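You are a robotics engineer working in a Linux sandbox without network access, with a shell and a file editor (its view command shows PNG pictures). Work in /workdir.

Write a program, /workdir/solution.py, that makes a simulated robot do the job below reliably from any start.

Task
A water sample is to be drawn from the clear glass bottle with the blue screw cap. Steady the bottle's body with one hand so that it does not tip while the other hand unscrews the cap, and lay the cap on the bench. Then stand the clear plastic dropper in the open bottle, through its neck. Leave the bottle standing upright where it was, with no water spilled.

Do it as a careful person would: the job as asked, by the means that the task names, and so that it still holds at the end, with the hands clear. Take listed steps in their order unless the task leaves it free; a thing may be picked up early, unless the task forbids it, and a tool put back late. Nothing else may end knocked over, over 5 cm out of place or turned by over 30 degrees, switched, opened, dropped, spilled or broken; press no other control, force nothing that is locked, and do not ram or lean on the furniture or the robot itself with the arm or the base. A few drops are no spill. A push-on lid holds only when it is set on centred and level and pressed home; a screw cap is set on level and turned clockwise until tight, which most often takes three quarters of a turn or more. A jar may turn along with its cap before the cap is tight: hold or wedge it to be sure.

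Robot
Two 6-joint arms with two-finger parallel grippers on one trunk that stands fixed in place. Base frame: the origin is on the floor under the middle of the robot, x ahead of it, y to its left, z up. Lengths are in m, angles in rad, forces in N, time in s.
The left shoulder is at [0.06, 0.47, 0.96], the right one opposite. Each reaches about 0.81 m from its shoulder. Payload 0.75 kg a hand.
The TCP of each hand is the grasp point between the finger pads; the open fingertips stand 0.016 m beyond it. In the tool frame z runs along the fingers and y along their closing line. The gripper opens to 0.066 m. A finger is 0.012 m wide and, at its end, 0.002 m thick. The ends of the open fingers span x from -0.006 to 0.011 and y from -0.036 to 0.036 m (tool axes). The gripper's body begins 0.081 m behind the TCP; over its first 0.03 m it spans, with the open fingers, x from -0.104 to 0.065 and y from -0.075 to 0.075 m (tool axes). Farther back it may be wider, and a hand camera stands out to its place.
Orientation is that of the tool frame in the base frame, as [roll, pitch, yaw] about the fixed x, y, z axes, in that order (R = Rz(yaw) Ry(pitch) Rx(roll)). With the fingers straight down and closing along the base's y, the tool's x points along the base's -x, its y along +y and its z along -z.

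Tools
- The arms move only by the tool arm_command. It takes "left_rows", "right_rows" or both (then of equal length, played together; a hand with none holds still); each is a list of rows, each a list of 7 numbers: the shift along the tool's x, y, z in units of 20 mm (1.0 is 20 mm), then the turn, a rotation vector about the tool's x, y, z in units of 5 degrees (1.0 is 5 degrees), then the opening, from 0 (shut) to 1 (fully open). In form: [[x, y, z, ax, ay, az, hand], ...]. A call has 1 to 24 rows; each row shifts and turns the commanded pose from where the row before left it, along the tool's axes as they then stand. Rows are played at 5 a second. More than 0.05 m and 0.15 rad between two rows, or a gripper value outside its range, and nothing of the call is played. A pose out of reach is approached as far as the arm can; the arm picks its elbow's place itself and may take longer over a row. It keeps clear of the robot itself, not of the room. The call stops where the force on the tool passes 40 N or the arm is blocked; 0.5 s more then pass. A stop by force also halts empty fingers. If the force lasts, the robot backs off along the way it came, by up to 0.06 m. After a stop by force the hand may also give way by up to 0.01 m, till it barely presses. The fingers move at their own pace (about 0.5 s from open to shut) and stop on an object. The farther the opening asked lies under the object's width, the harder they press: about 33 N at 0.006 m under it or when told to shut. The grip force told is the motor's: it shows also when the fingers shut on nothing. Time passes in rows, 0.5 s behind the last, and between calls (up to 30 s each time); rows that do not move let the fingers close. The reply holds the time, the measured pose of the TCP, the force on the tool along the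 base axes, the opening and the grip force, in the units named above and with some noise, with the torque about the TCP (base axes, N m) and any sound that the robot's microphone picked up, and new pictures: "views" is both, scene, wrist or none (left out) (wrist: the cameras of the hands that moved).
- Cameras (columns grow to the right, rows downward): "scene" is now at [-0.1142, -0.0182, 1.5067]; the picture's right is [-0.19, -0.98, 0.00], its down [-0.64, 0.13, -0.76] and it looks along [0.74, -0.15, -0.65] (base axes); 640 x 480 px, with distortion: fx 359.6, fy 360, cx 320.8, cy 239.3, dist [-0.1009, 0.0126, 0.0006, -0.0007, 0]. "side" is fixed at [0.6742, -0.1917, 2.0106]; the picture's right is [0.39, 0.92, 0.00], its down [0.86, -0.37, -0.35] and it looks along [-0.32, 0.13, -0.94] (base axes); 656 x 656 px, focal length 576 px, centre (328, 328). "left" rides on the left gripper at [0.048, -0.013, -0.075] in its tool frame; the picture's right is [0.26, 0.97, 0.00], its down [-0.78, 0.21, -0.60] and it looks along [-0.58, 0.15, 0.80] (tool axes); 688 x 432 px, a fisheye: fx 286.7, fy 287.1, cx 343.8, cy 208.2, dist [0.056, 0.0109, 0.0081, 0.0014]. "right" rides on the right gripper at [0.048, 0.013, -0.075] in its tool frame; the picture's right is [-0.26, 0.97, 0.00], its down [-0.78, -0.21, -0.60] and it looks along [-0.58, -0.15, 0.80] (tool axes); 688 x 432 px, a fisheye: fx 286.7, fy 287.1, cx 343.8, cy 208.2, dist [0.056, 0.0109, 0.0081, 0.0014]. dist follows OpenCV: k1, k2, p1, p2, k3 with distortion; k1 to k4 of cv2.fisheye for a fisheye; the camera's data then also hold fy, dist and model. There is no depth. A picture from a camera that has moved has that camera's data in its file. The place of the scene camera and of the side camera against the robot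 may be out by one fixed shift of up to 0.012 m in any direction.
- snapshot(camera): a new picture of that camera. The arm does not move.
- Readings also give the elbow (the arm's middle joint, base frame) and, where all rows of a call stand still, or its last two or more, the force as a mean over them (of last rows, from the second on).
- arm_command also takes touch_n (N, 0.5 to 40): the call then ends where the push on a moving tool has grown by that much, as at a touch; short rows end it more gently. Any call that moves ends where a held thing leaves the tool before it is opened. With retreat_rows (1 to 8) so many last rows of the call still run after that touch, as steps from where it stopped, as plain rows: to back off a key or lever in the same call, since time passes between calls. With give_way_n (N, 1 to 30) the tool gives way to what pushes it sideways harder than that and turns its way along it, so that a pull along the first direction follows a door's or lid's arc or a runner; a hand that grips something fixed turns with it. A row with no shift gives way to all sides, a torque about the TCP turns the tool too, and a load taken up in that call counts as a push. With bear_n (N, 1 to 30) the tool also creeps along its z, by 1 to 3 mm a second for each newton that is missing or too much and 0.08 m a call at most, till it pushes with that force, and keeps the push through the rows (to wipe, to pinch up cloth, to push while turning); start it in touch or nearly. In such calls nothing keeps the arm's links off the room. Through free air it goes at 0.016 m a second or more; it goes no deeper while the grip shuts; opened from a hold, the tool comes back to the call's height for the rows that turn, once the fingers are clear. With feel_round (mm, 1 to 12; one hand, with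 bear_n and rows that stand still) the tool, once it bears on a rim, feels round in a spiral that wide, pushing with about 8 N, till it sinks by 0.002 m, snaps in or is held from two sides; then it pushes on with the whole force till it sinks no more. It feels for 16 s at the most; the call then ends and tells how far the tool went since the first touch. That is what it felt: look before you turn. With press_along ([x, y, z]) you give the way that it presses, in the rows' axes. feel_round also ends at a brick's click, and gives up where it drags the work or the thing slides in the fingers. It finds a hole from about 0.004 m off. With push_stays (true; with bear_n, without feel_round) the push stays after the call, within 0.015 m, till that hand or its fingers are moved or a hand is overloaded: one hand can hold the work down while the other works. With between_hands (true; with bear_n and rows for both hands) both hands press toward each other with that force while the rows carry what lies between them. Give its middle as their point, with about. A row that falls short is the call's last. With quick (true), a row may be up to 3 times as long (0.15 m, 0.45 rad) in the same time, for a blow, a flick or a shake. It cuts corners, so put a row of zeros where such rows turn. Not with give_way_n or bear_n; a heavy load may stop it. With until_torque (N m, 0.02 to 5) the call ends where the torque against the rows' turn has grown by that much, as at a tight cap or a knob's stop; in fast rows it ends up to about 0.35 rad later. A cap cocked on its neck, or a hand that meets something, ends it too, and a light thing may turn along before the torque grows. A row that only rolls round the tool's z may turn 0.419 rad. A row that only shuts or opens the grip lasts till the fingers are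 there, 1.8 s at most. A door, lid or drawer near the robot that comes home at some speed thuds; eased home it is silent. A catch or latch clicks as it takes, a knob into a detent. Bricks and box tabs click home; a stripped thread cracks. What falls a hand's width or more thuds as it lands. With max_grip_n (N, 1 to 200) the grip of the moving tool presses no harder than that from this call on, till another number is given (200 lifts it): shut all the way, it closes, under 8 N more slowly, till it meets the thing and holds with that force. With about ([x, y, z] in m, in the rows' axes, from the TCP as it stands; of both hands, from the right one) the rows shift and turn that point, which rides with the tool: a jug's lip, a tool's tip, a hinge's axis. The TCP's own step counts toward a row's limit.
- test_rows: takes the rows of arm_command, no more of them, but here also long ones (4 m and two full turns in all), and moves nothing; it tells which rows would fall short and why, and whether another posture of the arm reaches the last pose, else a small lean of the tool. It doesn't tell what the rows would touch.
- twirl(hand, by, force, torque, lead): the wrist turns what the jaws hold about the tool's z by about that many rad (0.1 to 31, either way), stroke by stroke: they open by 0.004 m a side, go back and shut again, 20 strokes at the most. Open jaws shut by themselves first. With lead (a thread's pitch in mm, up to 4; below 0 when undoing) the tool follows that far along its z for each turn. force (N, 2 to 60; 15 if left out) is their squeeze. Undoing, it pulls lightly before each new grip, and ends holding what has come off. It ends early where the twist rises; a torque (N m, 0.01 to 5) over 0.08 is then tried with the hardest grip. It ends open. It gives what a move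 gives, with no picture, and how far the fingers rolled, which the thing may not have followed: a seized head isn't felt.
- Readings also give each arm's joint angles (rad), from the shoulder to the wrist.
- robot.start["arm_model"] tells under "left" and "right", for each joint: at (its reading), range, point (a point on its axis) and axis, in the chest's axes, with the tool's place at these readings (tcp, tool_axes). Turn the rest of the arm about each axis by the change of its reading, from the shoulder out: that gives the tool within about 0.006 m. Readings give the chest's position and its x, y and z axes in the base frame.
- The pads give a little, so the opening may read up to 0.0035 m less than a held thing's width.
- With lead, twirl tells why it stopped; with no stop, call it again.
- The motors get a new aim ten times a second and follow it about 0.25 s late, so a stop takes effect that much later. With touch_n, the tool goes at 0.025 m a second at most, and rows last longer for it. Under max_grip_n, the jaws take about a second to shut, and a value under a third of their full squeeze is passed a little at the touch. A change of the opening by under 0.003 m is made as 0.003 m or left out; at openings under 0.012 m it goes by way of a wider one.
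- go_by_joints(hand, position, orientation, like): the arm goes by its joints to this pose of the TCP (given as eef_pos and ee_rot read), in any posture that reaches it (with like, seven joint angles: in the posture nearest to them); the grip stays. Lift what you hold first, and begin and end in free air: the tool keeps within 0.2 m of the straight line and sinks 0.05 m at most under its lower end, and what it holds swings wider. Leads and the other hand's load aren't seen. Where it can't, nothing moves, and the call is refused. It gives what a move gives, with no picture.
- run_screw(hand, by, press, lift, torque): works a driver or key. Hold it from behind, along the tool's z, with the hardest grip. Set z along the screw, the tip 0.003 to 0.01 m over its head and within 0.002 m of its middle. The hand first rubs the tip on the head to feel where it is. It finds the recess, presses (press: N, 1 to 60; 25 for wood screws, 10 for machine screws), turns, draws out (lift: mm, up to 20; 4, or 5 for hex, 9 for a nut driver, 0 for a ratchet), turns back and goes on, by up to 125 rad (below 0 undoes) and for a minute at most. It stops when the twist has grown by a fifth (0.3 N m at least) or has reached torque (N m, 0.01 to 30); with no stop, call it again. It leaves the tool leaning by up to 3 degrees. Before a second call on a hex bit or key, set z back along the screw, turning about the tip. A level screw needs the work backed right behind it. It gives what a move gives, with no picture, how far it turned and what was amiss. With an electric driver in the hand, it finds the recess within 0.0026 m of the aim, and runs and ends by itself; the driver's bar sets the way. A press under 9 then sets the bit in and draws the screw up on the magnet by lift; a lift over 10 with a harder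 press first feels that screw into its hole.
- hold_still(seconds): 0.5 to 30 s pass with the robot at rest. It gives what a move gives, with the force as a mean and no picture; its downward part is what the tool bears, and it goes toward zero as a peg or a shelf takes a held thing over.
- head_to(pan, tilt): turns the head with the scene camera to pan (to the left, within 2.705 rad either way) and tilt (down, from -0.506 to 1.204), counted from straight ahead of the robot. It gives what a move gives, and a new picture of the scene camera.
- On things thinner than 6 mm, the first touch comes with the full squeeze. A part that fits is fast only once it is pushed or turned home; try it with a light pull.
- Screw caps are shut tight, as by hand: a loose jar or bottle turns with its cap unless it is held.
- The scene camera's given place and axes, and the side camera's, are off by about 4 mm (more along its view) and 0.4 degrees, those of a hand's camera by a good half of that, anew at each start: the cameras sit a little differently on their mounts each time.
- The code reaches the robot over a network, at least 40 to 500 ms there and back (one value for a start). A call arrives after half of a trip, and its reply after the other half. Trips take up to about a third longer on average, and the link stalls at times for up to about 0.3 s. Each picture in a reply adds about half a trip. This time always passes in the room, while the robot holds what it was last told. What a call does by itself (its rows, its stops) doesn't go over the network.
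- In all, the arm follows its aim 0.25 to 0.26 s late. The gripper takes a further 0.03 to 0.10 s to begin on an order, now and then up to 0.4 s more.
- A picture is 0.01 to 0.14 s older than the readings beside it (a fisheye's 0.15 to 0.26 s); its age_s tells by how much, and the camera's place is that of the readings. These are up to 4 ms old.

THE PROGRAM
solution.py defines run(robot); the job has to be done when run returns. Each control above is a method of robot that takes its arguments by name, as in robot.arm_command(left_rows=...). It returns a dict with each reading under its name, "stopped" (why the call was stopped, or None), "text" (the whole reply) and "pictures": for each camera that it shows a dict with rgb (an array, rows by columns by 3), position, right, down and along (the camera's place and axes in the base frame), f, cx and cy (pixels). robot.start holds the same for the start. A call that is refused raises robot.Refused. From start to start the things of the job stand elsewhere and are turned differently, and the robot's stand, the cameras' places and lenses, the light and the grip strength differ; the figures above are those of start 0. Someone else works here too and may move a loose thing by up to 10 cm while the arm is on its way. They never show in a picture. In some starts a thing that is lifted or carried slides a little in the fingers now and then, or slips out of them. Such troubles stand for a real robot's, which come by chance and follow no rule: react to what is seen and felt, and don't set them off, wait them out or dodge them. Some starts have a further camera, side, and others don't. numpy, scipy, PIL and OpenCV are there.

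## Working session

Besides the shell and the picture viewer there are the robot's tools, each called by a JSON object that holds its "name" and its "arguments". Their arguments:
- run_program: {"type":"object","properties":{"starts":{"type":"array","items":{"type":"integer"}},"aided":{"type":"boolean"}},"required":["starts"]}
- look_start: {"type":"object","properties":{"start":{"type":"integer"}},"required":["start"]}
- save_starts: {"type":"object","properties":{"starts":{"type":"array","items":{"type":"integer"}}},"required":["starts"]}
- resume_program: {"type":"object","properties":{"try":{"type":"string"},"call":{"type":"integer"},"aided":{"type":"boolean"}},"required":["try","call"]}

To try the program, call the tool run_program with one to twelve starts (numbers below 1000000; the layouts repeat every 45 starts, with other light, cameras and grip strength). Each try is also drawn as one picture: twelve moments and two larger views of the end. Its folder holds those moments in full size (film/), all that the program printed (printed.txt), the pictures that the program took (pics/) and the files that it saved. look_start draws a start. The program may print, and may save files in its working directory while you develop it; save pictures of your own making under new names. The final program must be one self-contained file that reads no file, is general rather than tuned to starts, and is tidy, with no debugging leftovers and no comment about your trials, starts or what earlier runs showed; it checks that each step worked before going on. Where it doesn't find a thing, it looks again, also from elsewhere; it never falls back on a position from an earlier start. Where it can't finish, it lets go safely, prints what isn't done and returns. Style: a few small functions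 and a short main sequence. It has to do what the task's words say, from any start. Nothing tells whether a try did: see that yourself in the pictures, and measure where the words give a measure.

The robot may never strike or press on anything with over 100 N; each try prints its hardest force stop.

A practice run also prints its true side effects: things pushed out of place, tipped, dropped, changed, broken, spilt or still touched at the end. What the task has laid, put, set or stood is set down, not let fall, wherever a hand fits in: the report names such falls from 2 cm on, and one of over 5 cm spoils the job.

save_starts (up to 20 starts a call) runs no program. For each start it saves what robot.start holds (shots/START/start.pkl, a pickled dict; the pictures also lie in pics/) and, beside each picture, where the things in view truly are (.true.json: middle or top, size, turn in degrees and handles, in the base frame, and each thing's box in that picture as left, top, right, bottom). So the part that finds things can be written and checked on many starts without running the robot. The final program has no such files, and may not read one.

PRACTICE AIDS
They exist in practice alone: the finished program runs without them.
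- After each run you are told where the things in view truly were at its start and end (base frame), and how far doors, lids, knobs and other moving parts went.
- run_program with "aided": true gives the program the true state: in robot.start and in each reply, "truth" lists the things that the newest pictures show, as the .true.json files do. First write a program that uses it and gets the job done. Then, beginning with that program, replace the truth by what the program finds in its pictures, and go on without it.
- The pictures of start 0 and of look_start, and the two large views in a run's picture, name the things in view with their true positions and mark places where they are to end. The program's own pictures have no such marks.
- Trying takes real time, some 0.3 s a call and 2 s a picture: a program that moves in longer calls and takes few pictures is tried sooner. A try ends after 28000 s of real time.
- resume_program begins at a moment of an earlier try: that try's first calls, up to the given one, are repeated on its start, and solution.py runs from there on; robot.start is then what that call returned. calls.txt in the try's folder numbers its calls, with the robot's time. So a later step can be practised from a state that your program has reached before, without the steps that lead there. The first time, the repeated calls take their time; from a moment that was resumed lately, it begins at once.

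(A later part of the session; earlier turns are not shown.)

```bash
cd /workdir/dev && cat build.sh && cat head.py && cat vision.py
```

```text
cd /workdir/dev; cat head.py vision.py motion.py plan.py job.py "$@" > ../solution.py; python3 -c "import ast;ast.parse(open('../solution.py').read())"
from itertools import product

import cv2
import numpy as np
from scipy.ndimage import map_coordinates
from scipy.optimize import least_squares
from scipy.spatial.transform import Rotation

UP = np.array([0.0, 0.0, 1.0])
BENCH = 0.910
BOTTLE_RADIUS, MOUTH_LEVEL = 0.035, BENCH + 0.136
RIM_RADIUS, WATER_RADIUS, WATER_LEVEL = 0.017, 0.0325, BENCH + 0.032
CAP_RADIUS, CAP_HEIGHT, CAP_LEVEL = 0.0235, 0.026, BENCH + 0.129
DROPPER_LEVEL = BENCH + 0.0065
DROPPER_SHAPE = np.array([[-77.5, 0], [-75.5, 3.5], [-72, 5.5], [-66, 6.5], [-40, 6.5], [-31, 3.8], [25, 3.7],
                          [77.5, 1.8]]) * 1e-3
FINGER_EDGES = np.array([[[14.9, 47, -15], [8.7, 33.4, 16], [-1.5, 33.4, 16], [-7.7, 33, -15]],
                         [[-3.5, -33, -15], [-1.5, -33.4, 16], [8.7, -33.4, 16], [14.9, -47, -15]]]) * 1e-3
BULB_GRIP, GRIP_DEPTH = -0.064, 0.0095
VEIL_WEIGHTS = np.float32([[5.6, -40, -20], [5.6, 0, 40], [5.6, 40, -20]])

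UPPER_ARM, ELBOW_KINK, FOREARM, HAND = np.hypot(0.05955, 0.3), np.arctan2(0.05955, 0.3), 0.3, 0.2
JOINT_LOW = np.array([-3.0, -1.7, 0.40, -2.97, -1.75, -2.97])
JOINT_HIGH = np.array([3.0, 1.15, 2.7, 2.97, 2.12, 2.97])
STICTION = np.array([2.5, 19.0, 7.0, 1.5, 3.5, 3.0]) * 1e-3
MOST_SAG = np.array([15, 60, 40, 15, 25, 15]) * 1e-3
PARKED = np.array([0, -0.337, 1.585, 0, 1.9, 0])
STROKE = 2.2
FULL_OPENING = 0.066


class Failure(Exception):
    pass


def rot(axis, angle):
    c, s = np.cos(angle), np.sin(angle)
    return np.array({"x": [[1, 0, 0], [0, c, -s], [0, s, c]],
                     "y": [[c, 0, s], [0, 1, 0], [-s, 0, c]],
                     "z": [[c, -s, 0], [s, c, 0], [0, 0, 1]]}[axis], float)


def rotvec(matrix):
    return Rotation.from_matrix(matrix).as_rotvec()


def matrix(vector):
    return Rotation.from_rotvec(vector).as_matrix()


def level(azimuth):
    return np.stack([np.cos(azimuth), np.sin(azimuth), 0 * azimuth], -1)


def aim(azimuth, pitch, roll=0.0):
    return rot("z", azimuth) @ rot("y", pitch + np.pi / 2) @ rot("z", roll)


def at_height(point, z):
    return np.array([point[0], point[1], z])


def apart(a, b):
    return np.linalg.norm((np.asarray(a) - b)[..., :2], axis=-1)


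def grid(centre, reach, step):
    reach = np.broadcast_to(reach, 2)
    xs, ys = (c + np.arange(-round(r / step), round(r / step) + 1) * step for c, r in zip(centre, reach))
    return np.stack(np.meshgrid(xs, ys, [centre[2]], indexing="ij"), -1)[:, :, 0]


def blur(image, sigma):
    return cv2.GaussianBlur(image, (0, 0), sigma)


class View:
    def __init__(self, picture):
        self.rgb = picture["rgb"].astype(np.float32)
        self.origin = np.array(picture["position"], float)
        self.axes = Rotation.from_matrix([picture[k] for k in ("right", "down", "along")]).as_matrix()
        self.focal = np.array([picture["f"], picture.get("fy", picture["f"])])
        self.centre = np.array([picture["cx"], picture["cy"]])
        self.dist = np.array(picture.get("dist", np.zeros(5)), float)
        self.fisheye = picture.get("model") == "fisheye"
        self.grey = self.rgb.mean(2)
        white = np.median(self.rgb[self.grey >= np.percentile(self.grey, 65)], axis=0)
        self.colour = (self.rgb + 6) / (white + 6)
        smooth = blur(self.colour, 1.2)
        black = (smooth.max(2) < 0.42) & (np.ptp(smooth, axis=2) < 0.09)
        self.black = cv2.morphologyEx(black.astype(np.uint8), cv2.MORPH_OPEN, np.ones((7, 7)))

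    def project(self, points):
        x, y, z = np.moveaxis((points - self.origin) @ self.axes.T, -1, 0)
        k = self.dist
        if self.fisheye:
            r = np.hypot(x, y) + 1e-12
            t = np.arctan2(r, z)
            gain = t * np.polyval([*k[3::-1], 1], t * t) / r
            flat = x * gain, y * gain
        else:
            x, y = x / np.maximum(z, 1e-3), y / np.maximum(z, 1e-3)
            r2 = x * x + y * y
            gain = np.polyval([k[4], k[1], k[0], 1], np.minimum(r2, 2))
            flat = (x * gain + 2 * k[2] * x * y + k[3] * (r2 + 2 * x * x),
                    y * gain + 2 * k[3] * x * y + k[2] * (r2 + 2 * y * y))
        return np.stack(flat, -1) * self.focal + self.centre

    def rays(self, pixels):
        flat = (pixels - self.centre) / self.focal
        r = t = np.linalg.norm(flat, axis=-1, keepdims=True) + 1e-12
        for _ in range(12):
            t = (t + r / np.polyval([*self.dist[3::-1], 1], t * t)) / 2
        return np.concatenate([flat / r * np.sin(t), np.cos(t)], -1) @ self.axes

    def sample(self, image, points, outside=0.0):
        uv = self.project(points).astype(np.float32)
        return cv2.remap(image, uv[..., 0], uv[..., 1], cv2.INTER_LINEAR, borderValue=outside)

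    def blueness(self):
        c = blur(self.colour, 0.7)
        return (c[..., 2] - c[..., 0]) / (c[..., 2] + c[..., 0])

    def tint(self):
        c = np.log(self.colour)
        return np.maximum(c[..., 2] - c[..., 0] - 0.3 * np.maximum(c.mean(2), -0.4), -0.5)

    def dark_lines(self):
        return 0.3 * cv2.morphologyEx(np.log(blur(self.grey, 0.6) + 10), cv2.MORPH_BLACKHAT, np.ones((9, 9)))

    def slopes(self, image, sigma):
        """Which way the image rises, wherever it clearly does, away from the robot's black parts."""
        slopes = np.stack(np.gradient(blur(image, sigma))[::-1], -1)
        free = 1 - cv2.dilate(self.black, np.ones((7, 7)))
        return (slopes * (free / (np.linalg.norm(slopes, axis=2) + 0.01 / sigma))[..., None]).astype(np.float32)

    def behind_bottle(self, points, bottle):
        ray = points - self.origin
        nearest = ray[..., :2] @ (bottle - self.origin)[:2] / (ray[..., :2] ** 2).sum(-1)
        share = np.clip(nearest, np.clip((CAP_LEVEL - self.origin[2]) / ray[..., 2], 0, 1), 1)
        return apart(self.origin + ray * share[..., None], bottle) < BOTTLE_RADIUS + 0.01

    def straight_edges(self):
        log = blur(np.log(self.grey + 10), 1.0)
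        gx, gy = cv2.Scharr(log, -1, 1, 0), cv2.Scharr(log, -1, 0, 1)
        xx, xy, yy = blur(gx * gx, 4), blur(gx * gy, 4), blur(gy * gy, 4)
        coherence = np.hypot(xx - yy, 2 * xy) / (xx + yy + 1e-9)
        free = cv2.erode(1 - self.black, np.ones((23, 23)), borderValue=0) > 0
        use = free & (coherence > 0.6) & (gx * gx + gy * gy > xx + yy)
        pixels, across = np.argwhere(use)[:, ::-1], np.arctan2(2 * xy, xx - yy)[use] / 2
        rays = self.rays(pixels)
        normals = np.cross(rays, self.rays(pixels + level(across + np.pi / 2)[:, :2]))
        return rays, normals / np.linalg.norm(normals, axis=1, keepdims=True), coherence[use] ** 2

    def misalignment(self, turn):
        """The rotation that makes the straight edges in the picture run along the room's axes."""
        rays, normals, trust = self.straight_edges()
        each = np.arange(len(rays))
        for spread in np.radians(np.r_[np.geomspace(5, 0.8, 20), [0.8] * 5]):
            n, lever = normals @ turn.T, np.sqrt(1.00001 - (rays @ turn.T) ** 2)
            axis = np.abs(n / lever).argmin(1)
            miss, J = (n / lever)[each, axis], np.cross(n, np.eye(3)[axis]) / lever[each, axis, None]
            weighted = J.T * trust / (1 + (miss / spread) ** 2) ** 2
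            turn = matrix(-np.linalg.solve(weighted @ J + 0.1 * np.eye(3), weighted @ miss)) @ turn
        return turn


class Bench:
    STEP = 0.004

    def __init__(self, view, bottle):
        self.points = grid([0.48, 0, BENCH], [0.32, 0.6], self.STEP)
        colour = view.sample(blur(view.colour, 0.8), self.points)
        tile = (colour.min(2) > 0.45) & (np.ptp(colour, axis=2) < 0.16)
        tile = cv2.morphologyEx(tile.astype(np.uint8), cv2.MORPH_OPEN, np.ones((5, 5)))
        labels = cv2.connectedComponents(tile, connectivity=4)[1]
        around = (apart(self.points, bottle) < 0.15) & (labels > 0)
        tile = (labels == np.bincount(labels[around], minlength=2).argmax()).astype(np.uint8)
        top = cv2.fillConvexPoly(np.zeros_like(tile), cv2.convexHull(cv2.findNonZero(tile)), 1)
        tile |= top & view.behind_bottle(self.points, bottle)
        things = cv2.erode(top, np.ones((7, 7))) & (1 - tile)
        self.room = self.distance(tile)
        self.bare = (self.distance(1 - top) < 0.05) & (self.distance(1 - things) > 0.012)

    def distance(self, mask):
        return cv2.distanceTransform(mask, cv2.DIST_L2, 5) * self.STEP

    def value(self, field, points):
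        index = (points[..., :2] - self.points[0, 0, :2]) / self.STEP
        return map_coordinates(field, np.moveaxis(np.atleast_2d(index), -1, 0), order=1, mode="nearest")


def cap_outline(view, centre):
    """Offsets from the cap's middle to evenly spaced points of its silhouette."""
    ring = level(np.linspace(0, 2 * np.pi, 48, endpoint=False)) * CAP_RADIUS
    rims = np.vstack([ring * 0.985 + UP * CAP_HEIGHT / 2, ring - UP * CAP_HEIGHT / 2])
    uv = view.project(centre + rims)
    hull = cv2.convexHull(uv.astype(np.float32), returnPoints=False)[:, 0]
    hull = np.r_[hull, hull[0]]
    run = np.r_[0, np.cumsum(np.linalg.norm(np.diff(uv[hull], axis=0), axis=1))]
    even = np.linspace(0, run[-1], 48, endpoint=False)
    return np.stack([np.interp(even, run, rims[hull, i]) for i in range(3)], 1)


def circle(radius, z):
    return level(np.linspace(0, 2 * np.pi, 40, endpoint=False)) * radius + (z - CAP_LEVEL) * UP


def cap_marks(view, centre):
    """Weighted outlines, each with an image that falls off across it."""
    return [(1.0, View.blueness, cap_outline(view, centre))]


def water_marks(view, centre):
    slope = (view.origin[2] - WATER_LEVEL) / apart(view.origin, centre)
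    shown = 0.2 < slope < 2 and 15 < view.project(at_height(centre, WATER_LEVEL))[1] < len(view.grey) - 15
    return [(0.5, View.tint, circle(WATER_RADIUS, WATER_LEVEL)[::-1])] if shown else []


def capped_marks(view, centre):
    return cap_marks(view, centre) + water_marks(view, centre)


def open_marks(view, centre):
    rims = circle(RIM_RADIUS + 0.002, MOUTH_LEVEL)[::-1], circle(RIM_RADIUS - 0.002, MOUTH_LEVEL)
    return [(0.5, View.dark_lines, rim) for rim in rims] + water_marks(view, centre)


def outward(view, points, along):
    normals = (view.project(points + 0.01 * along) - view.project(points))[:, ::-1] * [1, -1]
    return normals / np.linalg.norm(normals, axis=1, keepdims=True)


def locate(view, marks, guess, reach):
    """The place near the guess where the marks fit best, and how well."""
    scale, centre = view.focal[0] / np.linalg.norm(guess - view.origin), guess
    for reach, step, rise in ((reach, 0.004, 2), (0.006, 0.0015, 3), (0.0015, 0.0005, 3)):
        points = grid(centre, reach, step).reshape(-1, 1, 3) + np.arange(-rise, rise + 1)[:, None] * step * UP
        points, score, total = points.reshape(-1, 3), 0, 0
        for weight, image, outline in marks(view, centre):
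            slopes = view.slopes(image(view), max(0.8, 0.5 * step * scale))
            normals = outward(view, centre + outline, np.roll(outline, -1, 0) - np.roll(outline, 1, 0))
            fits = [(view.sample(slopes, part[:, None] + outline) * normals).sum(2).mean(1)
                    for part in np.array_split(points, len(points) // 20000 + 1)]
            score, total = score - weight * np.concatenate(fits), total + weight
        best = (score / total - 0.05 * ((points[:, 2] - guess[2]) / 0.012) ** 2).argmax()
        centre = points[best]
    return centre, score[best] / total


def fit_edges(view, image, offsets, along, centre, span, contrast):
    """Shifts an outline onto the nearest falling edges of the image; also gives the share that lies on them."""
    uv, normals = view.project(centre + offsets), outward(view, centre + offsets, along)
    probes = uv[:, None] + np.arange(-span, span, 0.25)[:, None] * normals[:, None]
    profile = map_coordinates(image, probes.T[::-1], order=1, mode="nearest").T
    drop = profile[:, :-8] - profile[:, 8:]
    edge, clear = probes[np.arange(len(uv)), drop.argmax(1) + 4], drop.max(1) > contrast
    if clear.mean() < 0.25:
        return centre, 0.0
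    fit = least_squares(lambda c: ((view.project(c + offsets) - edge) * normals).sum(1)[clear], centre,
                        loss="cauchy", f_scale=max(0.4, 0.075 * span), x_scale=0.001)
    return fit.x, (np.abs(fit.fun) < 1.2).sum() / len(uv)


def fit_fingers(view, tcp, R, side):
    """Where the TCP seems to be, going by the outline of the open fingers."""
    corners = FINGER_EDGES * [1, side, 1] @ R.T
    offsets = np.linspace(corners[:, :-1], corners[:, 1:], 14)[1:-1]
    along = np.broadcast_to(-side * np.diff(corners, axis=1), offsets.shape)
    dark = -blur(np.log(view.grey + 10), 0.6)
    for span in (24, 14, 8, 4, 4):
        tcp, share = fit_edges(view, dark, offsets.reshape(-1, 3), along.reshape(-1, 3), tcp, span, 0.2)
    return tcp, share


def dropper_edge():
    s = np.linspace(DROPPER_SHAPE[0, 0], DROPPER_SHAPE[-1, 0], 156)
    edge = np.stack([s, np.interp(s, *DROPPER_SHAPE.T)], 1)
    along = np.gradient(edge, axis=0)
    return edge, np.stack([along[:, 1], -along[:, 0]], 1) / 0.155


def spot_dropper(view, centre, reach, allowed, heading=None, step=0.002):
    points = grid(centre, np.add(reach, 0.08), step)
    tint = blur(view.sample(view.tint(), points), max(0.0013 / step, 0.9))
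    slope = np.stack(np.gradient(tint, step * 1e3), -1)
    hidden = view.sample(cv2.dilate(view.black, np.ones((5, 5))), points, 1)
    seen = (cv2.dilate(hidden, np.ones((5, 5))) == 0) & allowed(points)
    slope = (slope / (np.linalg.norm(slope, axis=2, keepdims=True) + 0.004) * seen[..., None]).astype(np.float32)
    edge, inward = dropper_edge()
    half = int(0.08 / step)
    found = []
    for angle in np.radians(np.arange(0, 360, 3)) if heading is None else heading + np.radians(np.arange(-12, 13)):
        sides = []
        for mirror in ([1, 1], [1, -1]):
            turn = rot("z", angle)[:2, :2]
            kernel = np.zeros((2 * half + 1, 2 * half + 1, 2), np.float32)
            i, j = np.round(edge * mirror @ turn.T / step + half).astype(int).T
            np.add.at(kernel, (i, j), inward * mirror @ turn.T)
            sides.append(cv2.matchTemplate(slope, kernel, cv2.TM_CCORR))
        score = np.minimum(*sides)
        i, j = np.unravel_index(score.argmax(), score.shape)
        found.append((score[i, j], points[i + half, j + half], angle))
    score, *dropper = max(found, key=lambda candidate: candidate[0])
    print("   dropper score %.2f" % score)
    return dropper if score > (0.38 if heading is None else 0.2) else None




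def veil_score(view, points, radii):
    """How much of a clear tube shows along each row of points: it pulls what lies behind it toward a pale grey."""
    colour = blur(view.colour, 0.8)
    veiled = (0.42 * colour ** 2.2 + np.float32([0.36, 0.39, 0.385])) ** (1 / 2.2)
    colour, veiled = colour @ VEIL_WEIGHTS, veiled @ VEIL_WEIGHTS
    fingers = (blur(view.colour, 1).max(2) < 0.55) & cv2.dilate(view.black, np.ones((15, 15)))
    free = 1 - cv2.dilate(fingers, np.ones((5, 5)))
    distance = np.linalg.norm(points - view.origin, axis=2, keepdims=True)
    across = np.cross(points[:, -1:] - points[:, :1], points[:, :1] - view.origin)
    across /= np.linalg.norm(across, axis=2, keepdims=True)
    score = 0
    for side in (across, -across):
        inner = points + side * np.maximum(radii[:, None] - 0.015 * distance, 0)
        outer = points + side * (radii[:, None] + 0.008 * distance)
        misses = (cv2.blur(view.sample(colour, inner) - view.sample(image, outer), (5, 1)) for image in (veiled, colour))
        tube, nothing = (np.exp(-0.5 * (miss ** 2).sum(2)) for miss in misses)
        score = score + (tube - nothing) * view.sample(free, outer) * view.sample(free, inner)
    return (score * np.linalg.norm(np.gradient(view.project(points), axis=1), axis=2)).sum(1)


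def seats(lean):
    """The ways in which the dropper may sit in the fingers: its grip point and its axis, in the tool's frame."""
    swing, yaw, aside = np.array(list(product(range(-25, 26), np.arange(-4, 4.1, 0.5), range(-2, 3)))).T
    swing, yaw = lean + np.radians(swing), np.radians(yaw)
    return np.outer(aside, [0, 0.001, 0]) + [0, 0, GRIP_DEPTH], np.stack([-np.cos(swing), yaw, np.sin(swing)], 1)


def held_score(view, p, R, grips, axes):
    stem = np.arange(-0.025, 0.0775, 0.001)
    points = p + (grips[:, None] + (stem[:, None] - BULB_GRIP - 0.005) * axes[:, None]) @ R.T
    return veil_score(view, points, np.interp(stem, *DROPPER_SHAPE.T))


def paled_rim(view, centre):
    """The length over which something pale lies before the mouth's black rim: on its far side, and on its near side."""
    away = np.arctan2(*(centre - view.origin)[1::-1]) + np.linspace(-1.2, 1.2, 41)
    radii = RIM_RADIUS + np.linspace(-0.003, 0.003, 13)[:, None, None]
    arcs = (centre + (MOUTH_LEVEL - CAP_LEVEL) * UP + radii * level(arc) for arc in (away, away + np.pi))
    return [0.001 * (view.sample(view.colour.mean(2), arc).min(0) > 0.42).sum() for arc in arcs]
```

```bash
cd /workdir/dev && cat motion.py && cat plan.py
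```

```text
class Rig:
    def __init__(self, robot):
        self.robot, self.state = robot, dict(robot.start)

    def call(self, tool, **arguments):
        reply = getattr(self.robot, tool)(**arguments)
        self.state.update(reply)
        return reply

    def snapshot(self, camera):
        return View(self.call("snapshot", camera=camera)["pictures"][camera])


class Arm:
    def __init__(self, rig, name):
        self.rig, self.name = rig, name
        self.side = 1 if name == "left" else -1
        self.signs = np.array([-self.side, 1, 1, -self.side, 1, -self.side])
        self.shoulder = np.array(rig.state["chest position"]) + rig.state["arm_model"][name]["point"][1]
        self.twist, self.shift = np.eye(3), np.zeros(3)
        self.bias, self.slack = np.zeros(6), np.zeros(6)
        self.command, self.opening = self.read_pose(), 1.0
        self.mount, self.mount_trust = np.zeros(3), 0.7
        self.check_mount(View(rig.state["pictures"][name]))

    def reading(self, key):
        return self.rig.state[f"{self.name}_{key}"]

    def read_pose(self):
        return np.array(self.reading("eef_pos")), Rotation.from_euler("xyz", self.reading("ee_rot")).as_matrix()

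    def as_read(self, p, R):
        read = self.twist.T @ R
        return p - self.shift + HAND * (read - R)[:, 2], read

    def pose(self):
        p, read = self.read_pose()
        R = self.twist @ read
        return p + self.shift + HAND * (R - read)[:, 2], R

    def joints(self):
        return self.refine(np.delete(self.reading("joint angles"), 2) * self.signs, *self.read_pose())

    def bearing(self, point):
        return np.arctan2(*(point - self.shoulder)[1::-1])

    def check_mount(self, view):
        """Finds how far the camera sits off its given place on the hand."""
        p, R = self.read_pose()
        seen, trust = fit_fingers(view, p, R, self.side)
        if self.opening == 1 and trust >= self.mount_trust:
            self.mount, self.mount_trust = (p - seen) @ R, trust

    def look(self):
        view = self.rig.snapshot(self.name)
        self.check_mount(view)
        twist = view.misalignment(self.twist)
        if np.linalg.norm(rotvec(twist)) < 0.16:
            self.twist = twist
        p, R = self.pose()
        view.origin = p + R @ self.mount + self.twist @ (view.origin - self.read_pose()[0])
        view.axes = view.axes @ self.twist.T
        return view

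    def forward(self, q):
        R = rot("z", q[0]) @ rot("y", q[1])
        p = self.shoulder + R @ [0.05955, 0, 0.3]
        R = R @ rot("y", q[2] - np.pi / 2)
        p = p + R[:, 0] * FOREARM
        R = R @ rot("x", q[3]) @ rot("y", q[4]) @ rot("x", q[5])
        return p + R[:, 0] * HAND, R @ rot("y", np.pi / 2)

    def refine(self, q, p, R):
        """Joints next to q for a pose next to its own; the forearm does not roll while the wrist is straight."""
        def miss(q):
            p1, R1 = self.forward(q)
            return np.r_[p - p1, 0.2 * rotvec(R @ R1.T)]
        damping = np.diag([1e-4] * 3 + [1e-4 if abs(q[4]) > 0.12 else 1] + [1e-4] * 2)
        for _ in range(2):
            e = miss(q)
            J = np.stack([(e - miss(q + 1e-5 * d)) / 1e-5 for d in np.eye(6)], 1)
            q = q + np.linalg.solve(J.T @ J + damping, J.T @ e)
        return q

    def inverse(self, p, R):
        """The joints for a pose; NaN where it is out of reach."""
        p, R = self.as_read(p, R)
        w = p - HAND * R[:, 2] - self.shoulder
        d = np.linalg.norm(w)
        if not 0.1 < d < UPPER_ARM + FOREARM:
            return np.full(6, np.nan)
        lift = np.arccos((UPPER_ARM ** 2 + d * d - FOREARM ** 2) / (2 * UPPER_ARM * d))
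        bend = np.arccos((UPPER_ARM ** 2 + FOREARM ** 2 - d * d) / (2 * UPPER_ARM * FOREARM))
        q = [np.arctan2(w[1], w[0]), np.arccos(w[2] / d) - lift - ELBOW_KINK, np.pi - bend + ELBOW_KINK]
        M = (rot("z", q[0]) @ rot("y", q[1] + q[2] - np.pi / 2)).T @ R @ rot("y", -np.pi / 2)
        return np.array([*q, np.arctan2(M[1, 0], -M[2, 0]), np.arccos(M[0, 0].clip(-1, 1)), np.arctan2(*M[0, 1:])])

    def line(self, p, R, step):
        q = self.joints()
        (p0, R0), (p, R) = self.forward(q), self.as_read(p, R)
        turn = rotvec(R0.T @ R)
        n = int(max(np.linalg.norm(p - p0) / step, np.linalg.norm(turn) / (6 * step))) + 1
        path = []
        for s in np.arange(1, n + 1) / n:
            q = np.clip(self.refine(q, p0 + s * (p - p0), R0 @ matrix(s * turn)), JOINT_LOW - 0.05, JOINT_HIGH + 0.05)
            path.append(q)
        return path

    def rows_to(self, q):
        (p0, R0), (p, R) = self.command, self.forward(q)
        turn = rotvec(R0.T @ R)
        n = int(max(np.linalg.norm(p - p0) / 0.045, np.linalg.norm(turn) / 0.14)) + 1
        self.command = p, R
        return [[*map(float, (R0 @ matrix(turn * i / n)).T @ (p - p0) / n / 0.02),
                 *map(float, np.degrees(turn) / n / 5), self.opening] for i in range(n)]

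    def rest(self, count):
        return [[0.0] * 6 + [self.opening]] * count

    def play(self, rows):
        for i in range(0, len(rows), 24):
            reply = self.rig.call("arm_command", **{self.name + "_rows": rows[i:i + 24]})
            if reply["stopped"]:
                self.command, self.slack = self.read_pose(), np.clip(-self.bias / STICTION, -1, 1)
                return False
            if "out of reach" in reply["text"]:
                self.rebase()
                return False
        return True

    def rebase(self):
        self.command = self.forward(self.joints() + self.bias + STICTION * self.slack)

    def settle(self, start, learn):
        """Splits the gap between command and joints into their steady sag and their friction."""
        now = self.joints()
        offset = self.refine(now, *self.command) - now
        if learn:
            slid = (np.abs(now - start) > 0.004) & (np.abs(self.slack) > 0.99)
            held = np.clip(self.bias, offset - STICTION, offset + STICTION)
            self.bias = np.clip(np.where(slid, offset - STICTION * self.slack, held), -MOST_SAG, MOST_SAG)
        self.slack = np.clip((offset - self.bias) / STICTION, -1, 1)
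        if learn:
            self.rebase()

    def follow(self, path, learn=True):
        start = last = self.joints()
        rows = []
        for q in path:
            moving = np.abs(q - last) > 6e-4
            slack = np.where(moving, np.sign(q - last), self.slack)
            if not rows and np.max(np.abs(slack - self.slack) * STICTION) > 0.008:
                rows += self.rows_to(last + self.bias + STICTION * slack)
            self.slack, last = slack, np.where(moving, q, last)
            rows += self.rows_to(q + self.bias + STICTION * slack)
        done = self.play(rows + self.rest(1))
        if done:
            self.settle(start, learn)
        return done

    def move(self, p, R, step=0.015, tries=1, learn=True):
        for _ in range(tries):
            if not any(self.follow(self.line(p, R, step), learn) for _ in range(2)):
                raise Failure(f"the {self.name} arm is blocked")
            reached, turned = self.pose()
            if np.linalg.norm(reached - p) < 0.0018 and np.linalg.norm(rotvec(turned @ R.T)) < 0.015:
                break

    def touch_down(self, p, R):
        """Sinks past a pose in small steps until the bench stops the hand, then takes the push off."""
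        self.move(p + 0.012 * UP, R, step=0.01, tries=3)
        for height in np.arange(0.008, -0.01, -0.0025):
            before = self.pose()[0][2]
            self.move(p + height * UP, R, learn=False)
            if height < 0.007 and before - self.pose()[0][2] < 0.0012:
                break
        self.slack = np.zeros(6)
        self.play(self.rows_to(self.joints() + self.bias))

    def rise(self, z):
        p, R = self.pose()
        if p[2] < z - 0.01:
            self.move(at_height(p, z), R, step=0.01)

    def travel(self, goal):
        """Goes from one posture to another in an arc over the things on the bench."""
        start = self.joints()
        size = np.abs(goal - start).max()
        share = np.linspace(0, 1, int(size / 0.08) + 4)[1:, None]
        arc = min(0.3, 0.15 * size) * np.sin(np.pi * share) * [0, -1, 0, 0, 0, 0]
        if not self.follow(start + share * (goal - start) + arc):
            raise Failure(f"the {self.name} arm is blocked")

    def reach(self, p, R):
        goal = self.inverse(p, R)
        if np.isnan(goal).any():
            raise Failure(f"the {self.name} arm does not reach that far")
        self.travel(goal.clip(JOINT_LOW, JOINT_HIGH))

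    def park(self):
        self.travel(PARKED)

    def roll(self, angle):
        count = int(abs(angle) / 0.25) + 1
        self.command = self.command[0], self.command[1] @ rot("z", angle)
        return self.play([[0.0] * 5 + [float(np.degrees(angle) / count / 5), self.opening]] * count)

    def grip(self, width):
        self.opening = float(np.clip(width / FULL_OPENING, 0, 1))
        any(self.play(self.rest(3)) for _ in range(2))
        return self.reading("width")


HOLD_LEVEL, NECK_LEVEL, HOLD_PITCH, HOLD_DEPTH = BENCH + 0.093, BENCH + 0.116, 0.1, 0.005
HAND_BOXES = np.array([[[-0.012, -0.036, -0.03], [0.014, 0.036, 0.016]],
                       [[-0.022, -0.07, -0.081], [0.025, 0.07, -0.03]],
                       [[-0.104, -0.03, -0.15], [0.065, 0.03, -0.075]],
                       [[-0.04, -0.075, -0.2], [0.04, 0.075, -0.081]]])


def cheapest(options):
    return min(options, key=lambda option: option[0])


def off_segment(points, a, b):
    share = ((points - a) * (b - a))[..., :2].sum(-1) / (apart(a, b) ** 2 + 1e-9)
    return apart(points, a + np.clip(share, 0, 1)[..., None] * (b - a))


def dropper_points(dropper):
    return dropper[0] + np.linspace(-0.0775, 0.0775, 9)[:, None] * level(dropper[1])


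def clearance(p, R, bottle):
    heights = np.linspace(0.02, 0.125, 8)
    local = (at_height(bottle, BENCH) + heights[:, None] * UP - p) @ R
    outside = np.maximum(HAND_BOXES[:, :1] - local, local - HAND_BOXES[:, 1:]).clip(0)
    return (np.linalg.norm(outside, axis=2) - np.interp(heights, [0.085, 0.115], [BOTTLE_RADIUS, 0.02])).min()


def strain(arm, poses):
    """How near a way through these poses comes to the joints' limits or to a straight wrist."""
    path = np.array([arm.inverse(*pose) for pose in poses])
    margin = np.minimum(path - JOINT_LOW, JOINT_HIGH - path)
    if not (margin.min() > 0 and np.all(np.abs(np.diff(path, axis=0)) < 0.9)):
        return np.inf
    cramped = ([0.2, 0.2, 0.5, 0.2, 0.2, 0.2] - margin).max()
    return 3 * max(cramped, 0.3 - path[:, 4].min(), 0) + 0.1 * abs(path[0, 3])


def hold_pose(arm, bottle, back=HOLD_DEPTH, z=HOLD_LEVEL, pitch=HOLD_PITCH):
    """The hand lies in the arm's own plane, so that the wrist can pass through straight."""
    askew = np.arctan2(*(arm.twist @ aim(arm.bearing(bottle), HOLD_PITCH))[1::-1, 2]) - arm.bearing(bottle)
    azimuth = arm.bearing(bottle) + askew * (1 - (HAND + back) / apart(bottle, arm.shoulder))
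    return at_height(bottle - back * level(azimuth), z), aim(azimuth, pitch)


def survey_pose(arm, point):
    azimuth, pitch = arm.bearing(point), np.interp(apart(point, arm.shoulder), [0.45, 0.75], [np.pi / 2, 0.9])
    return at_height(point - (0.05 + 0.18 / np.tan(pitch)) * level(azimuth), BENCH + 0.19), aim(azimuth, pitch)


def pick_poses(arm, dropper, along, lean, side, turn):
    centre, heading = dropper
    R = matrix(side * level(heading)) @ aim(heading + turn, np.pi / 2 - lean)
    grip = centre + along * level(heading) - GRIP_DEPTH * R[:, 2]
    return [(grip + 0.17 * UP - 0.07 * level(arm.bearing(grip)), R), (grip - 0.06 * R[:, 2], R), (grip, R)]


def cap_poses(arm, place):
    azimuth = arm.bearing(place)
    R, p = aim(azimuth, np.pi / 2), at_height(place, BENCH + 0.02)
    return [(at_height(p - 0.03 * level(azimuth), 1.1), R), (p + 0.04 * UP, R), (p, R)]


def insert_poses(arm, bottle, lean, swing, seat=None):
    """Poses that hang the dropper plumb over the mouth and lower it in."""
    R = aim(arm.bearing(bottle) + swing, lean, np.pi)
    grip, axis = seat or (GRIP_DEPTH * UP, -UP @ R)
    R = matrix(np.cross(UP, R @ axis)) @ R
    return [(at_height(bottle, MOUTH_LEVEL + z) - R @ grip, R) for z in (0.18, 0.16, 0.09, 0.018)]


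def plan_spot(arms, bench, bottle, dropper):
    options = [(np.inf, None, None, None, None)]
    spots = np.vstack([bottle, grid([0.42, 0, CAP_LEVEL], [0.1, 0.26], 0.01).reshape(-1, 3)])
    for (twister, holder), spot in product((arms, arms[::-1]), spots):
        carrier = holder if apart(bottle, holder.shoulder) < 0.76 else twister
        stretch = max(apart(spot, twister.shoulder) - 0.478, apart(spot, holder.shoulder) - 0.76,
                      apart(bottle, carrier.shoulder) - 0.76)
        if stretch < 0.025 and apart(spot, twister.shoulder) > 0.43:
            room = bench.value(bench.room, np.linspace(bottle, spot, 20))
            crowding = 3 * (np.linspace(min(room[0], 0.06), 0.06, 20) - room).max().clip(0)
            crowding += (0.065 - off_segment(dropper_points(dropper), bottle, spot).min()).clip(0)
            effort = apart(bottle, spot) + apart(spot, holder.shoulder) / 2 + 0.25 * (carrier is twister)
            options.append((effort + 20 * (crowding + max(stretch, 0)), spot, carrier, holder, twister))
    return cheapest(options)[1:]


def plan_cap_place(arm, bench, bottle, home, dropper):
    """A free place off the dropper, off the bottle's way home and off the hand's way to the bottle."""
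    places = grid([0.42, 0, BENCH], [0.16, 0.4], 0.01).reshape(-1, 3)
    to_hand = arm.shoulder if apart(bottle, home) > 0.03 else bottle
    lack = np.max([apart(places, arm.shoulder) - 0.52, 0.05 - bench.value(bench.room, places),
                   0.14 - apart(places, bottle), 0.1 - off_segment(places, bottle, home),
                   0.09 - off_segment(places, bottle, to_hand), 0.09 - off_segment(places, home, to_hand),
                   0.1 - apart(places[:, None], dropper_points(dropper)).min(1)], axis=0)
    return places[(20 * lack.clip(0) + apart(places, bottle)).argmin()]


def plan_insert(arm, bottle, lean):
    return min((strain(arm, insert_poses(arm, bottle, lean, swing)) + 0.2 * abs(swing), swing)
               for swing in (-0.9, -0.6, -0.35, 0.35, 0.6, 0.9))


def pick_strain(arm, dropper, bottle, grip):
    poses = pick_poses(arm, dropper, *grip)
    cost = strain(arm, poses)
    if np.isfinite(cost):
        way = np.vstack([np.linspace(poses[0][0], poses[1][0], 4), poses[2][0]])
        cost += 100 * max(0.022 - min(clearance(p, poses[0][1], bottle) for p in way), 0)
    return cost + 2 * abs(grip[2])


def plan_pick(arms, dropper, bottle):
    options = []
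    for arm, lean in product(arms, (0.0, 0.17, 0.35, 0.52, 0.7)):
        ahead = plan_insert(arm, bottle, lean)[0] + 0.5 * abs(lean - 0.25)
        grips = [(BULB_GRIP, lean, side, 0) for side in (0, -0.15, 0.15)]
        options += [(ahead + pick_strain(arm, dropper, bottle, grip), arm, grip) for grip in grips]
    return cheapest(options)


def plan_fetch(arms, dropper, bottle):
    grips = product((-0.055, -0.02, 0.015), (0.0, 0.25, 0.5, 0.7), (0, -0.15, 0.15, -0.3, 0.3), (0, np.pi))
    return cheapest([(pick_strain(arm, dropper, bottle, grip) + 3 * abs(grip[0] + 0.055) + 0.2 * grip[1], arm, grip)
                     for grip in grips for arm in arms])


def plan_lay(arms, arm, grip, bench, dropper, bottle, cap):
    """The nearest place to lay the dropper from which it can be taken for the bottle."""
    centre, heading = dropper
    moves = product(grid(centre, 0.24, 0.03).reshape(-1, 3), np.arange(-2, 2.1, 0.4))
    options = [(np.inf, None)]
    for place, turn in sorted(moves, key=lambda move: apart(move[0], centre) + 0.08 * abs(move[1])):
        way = [(centre + s * (place - centre), heading + s * turn) for s in np.linspace(0, 1, 6)]
        points = np.array([dropper_points(step) for step in way])
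        if bench.value(bench.room, points[-1]).min() < 0.025 or apart(points[-1], cap).min() < 0.065 \
                or apart(points[1:], bottle).min() < 0.06:
            continue
        poses = [pick_poses(arm, step, *grip)[2] for step in way]
        cost = strain(arm, poses) - strain(arm, poses[:1]) + pick_strain(arm, way[-1], bottle, grip) - 2 * abs(grip[2])
        if cost < 0.8 and min(clearance(*pose, bottle) for pose in poses[1:]) > 0.015:
            options.append((max(cost, plan_pick(arms, way[-1], bottle)[0]), way[-1]))
            if options[-1][0] < 0.4:
                break
    return cheapest(options)[1]
```

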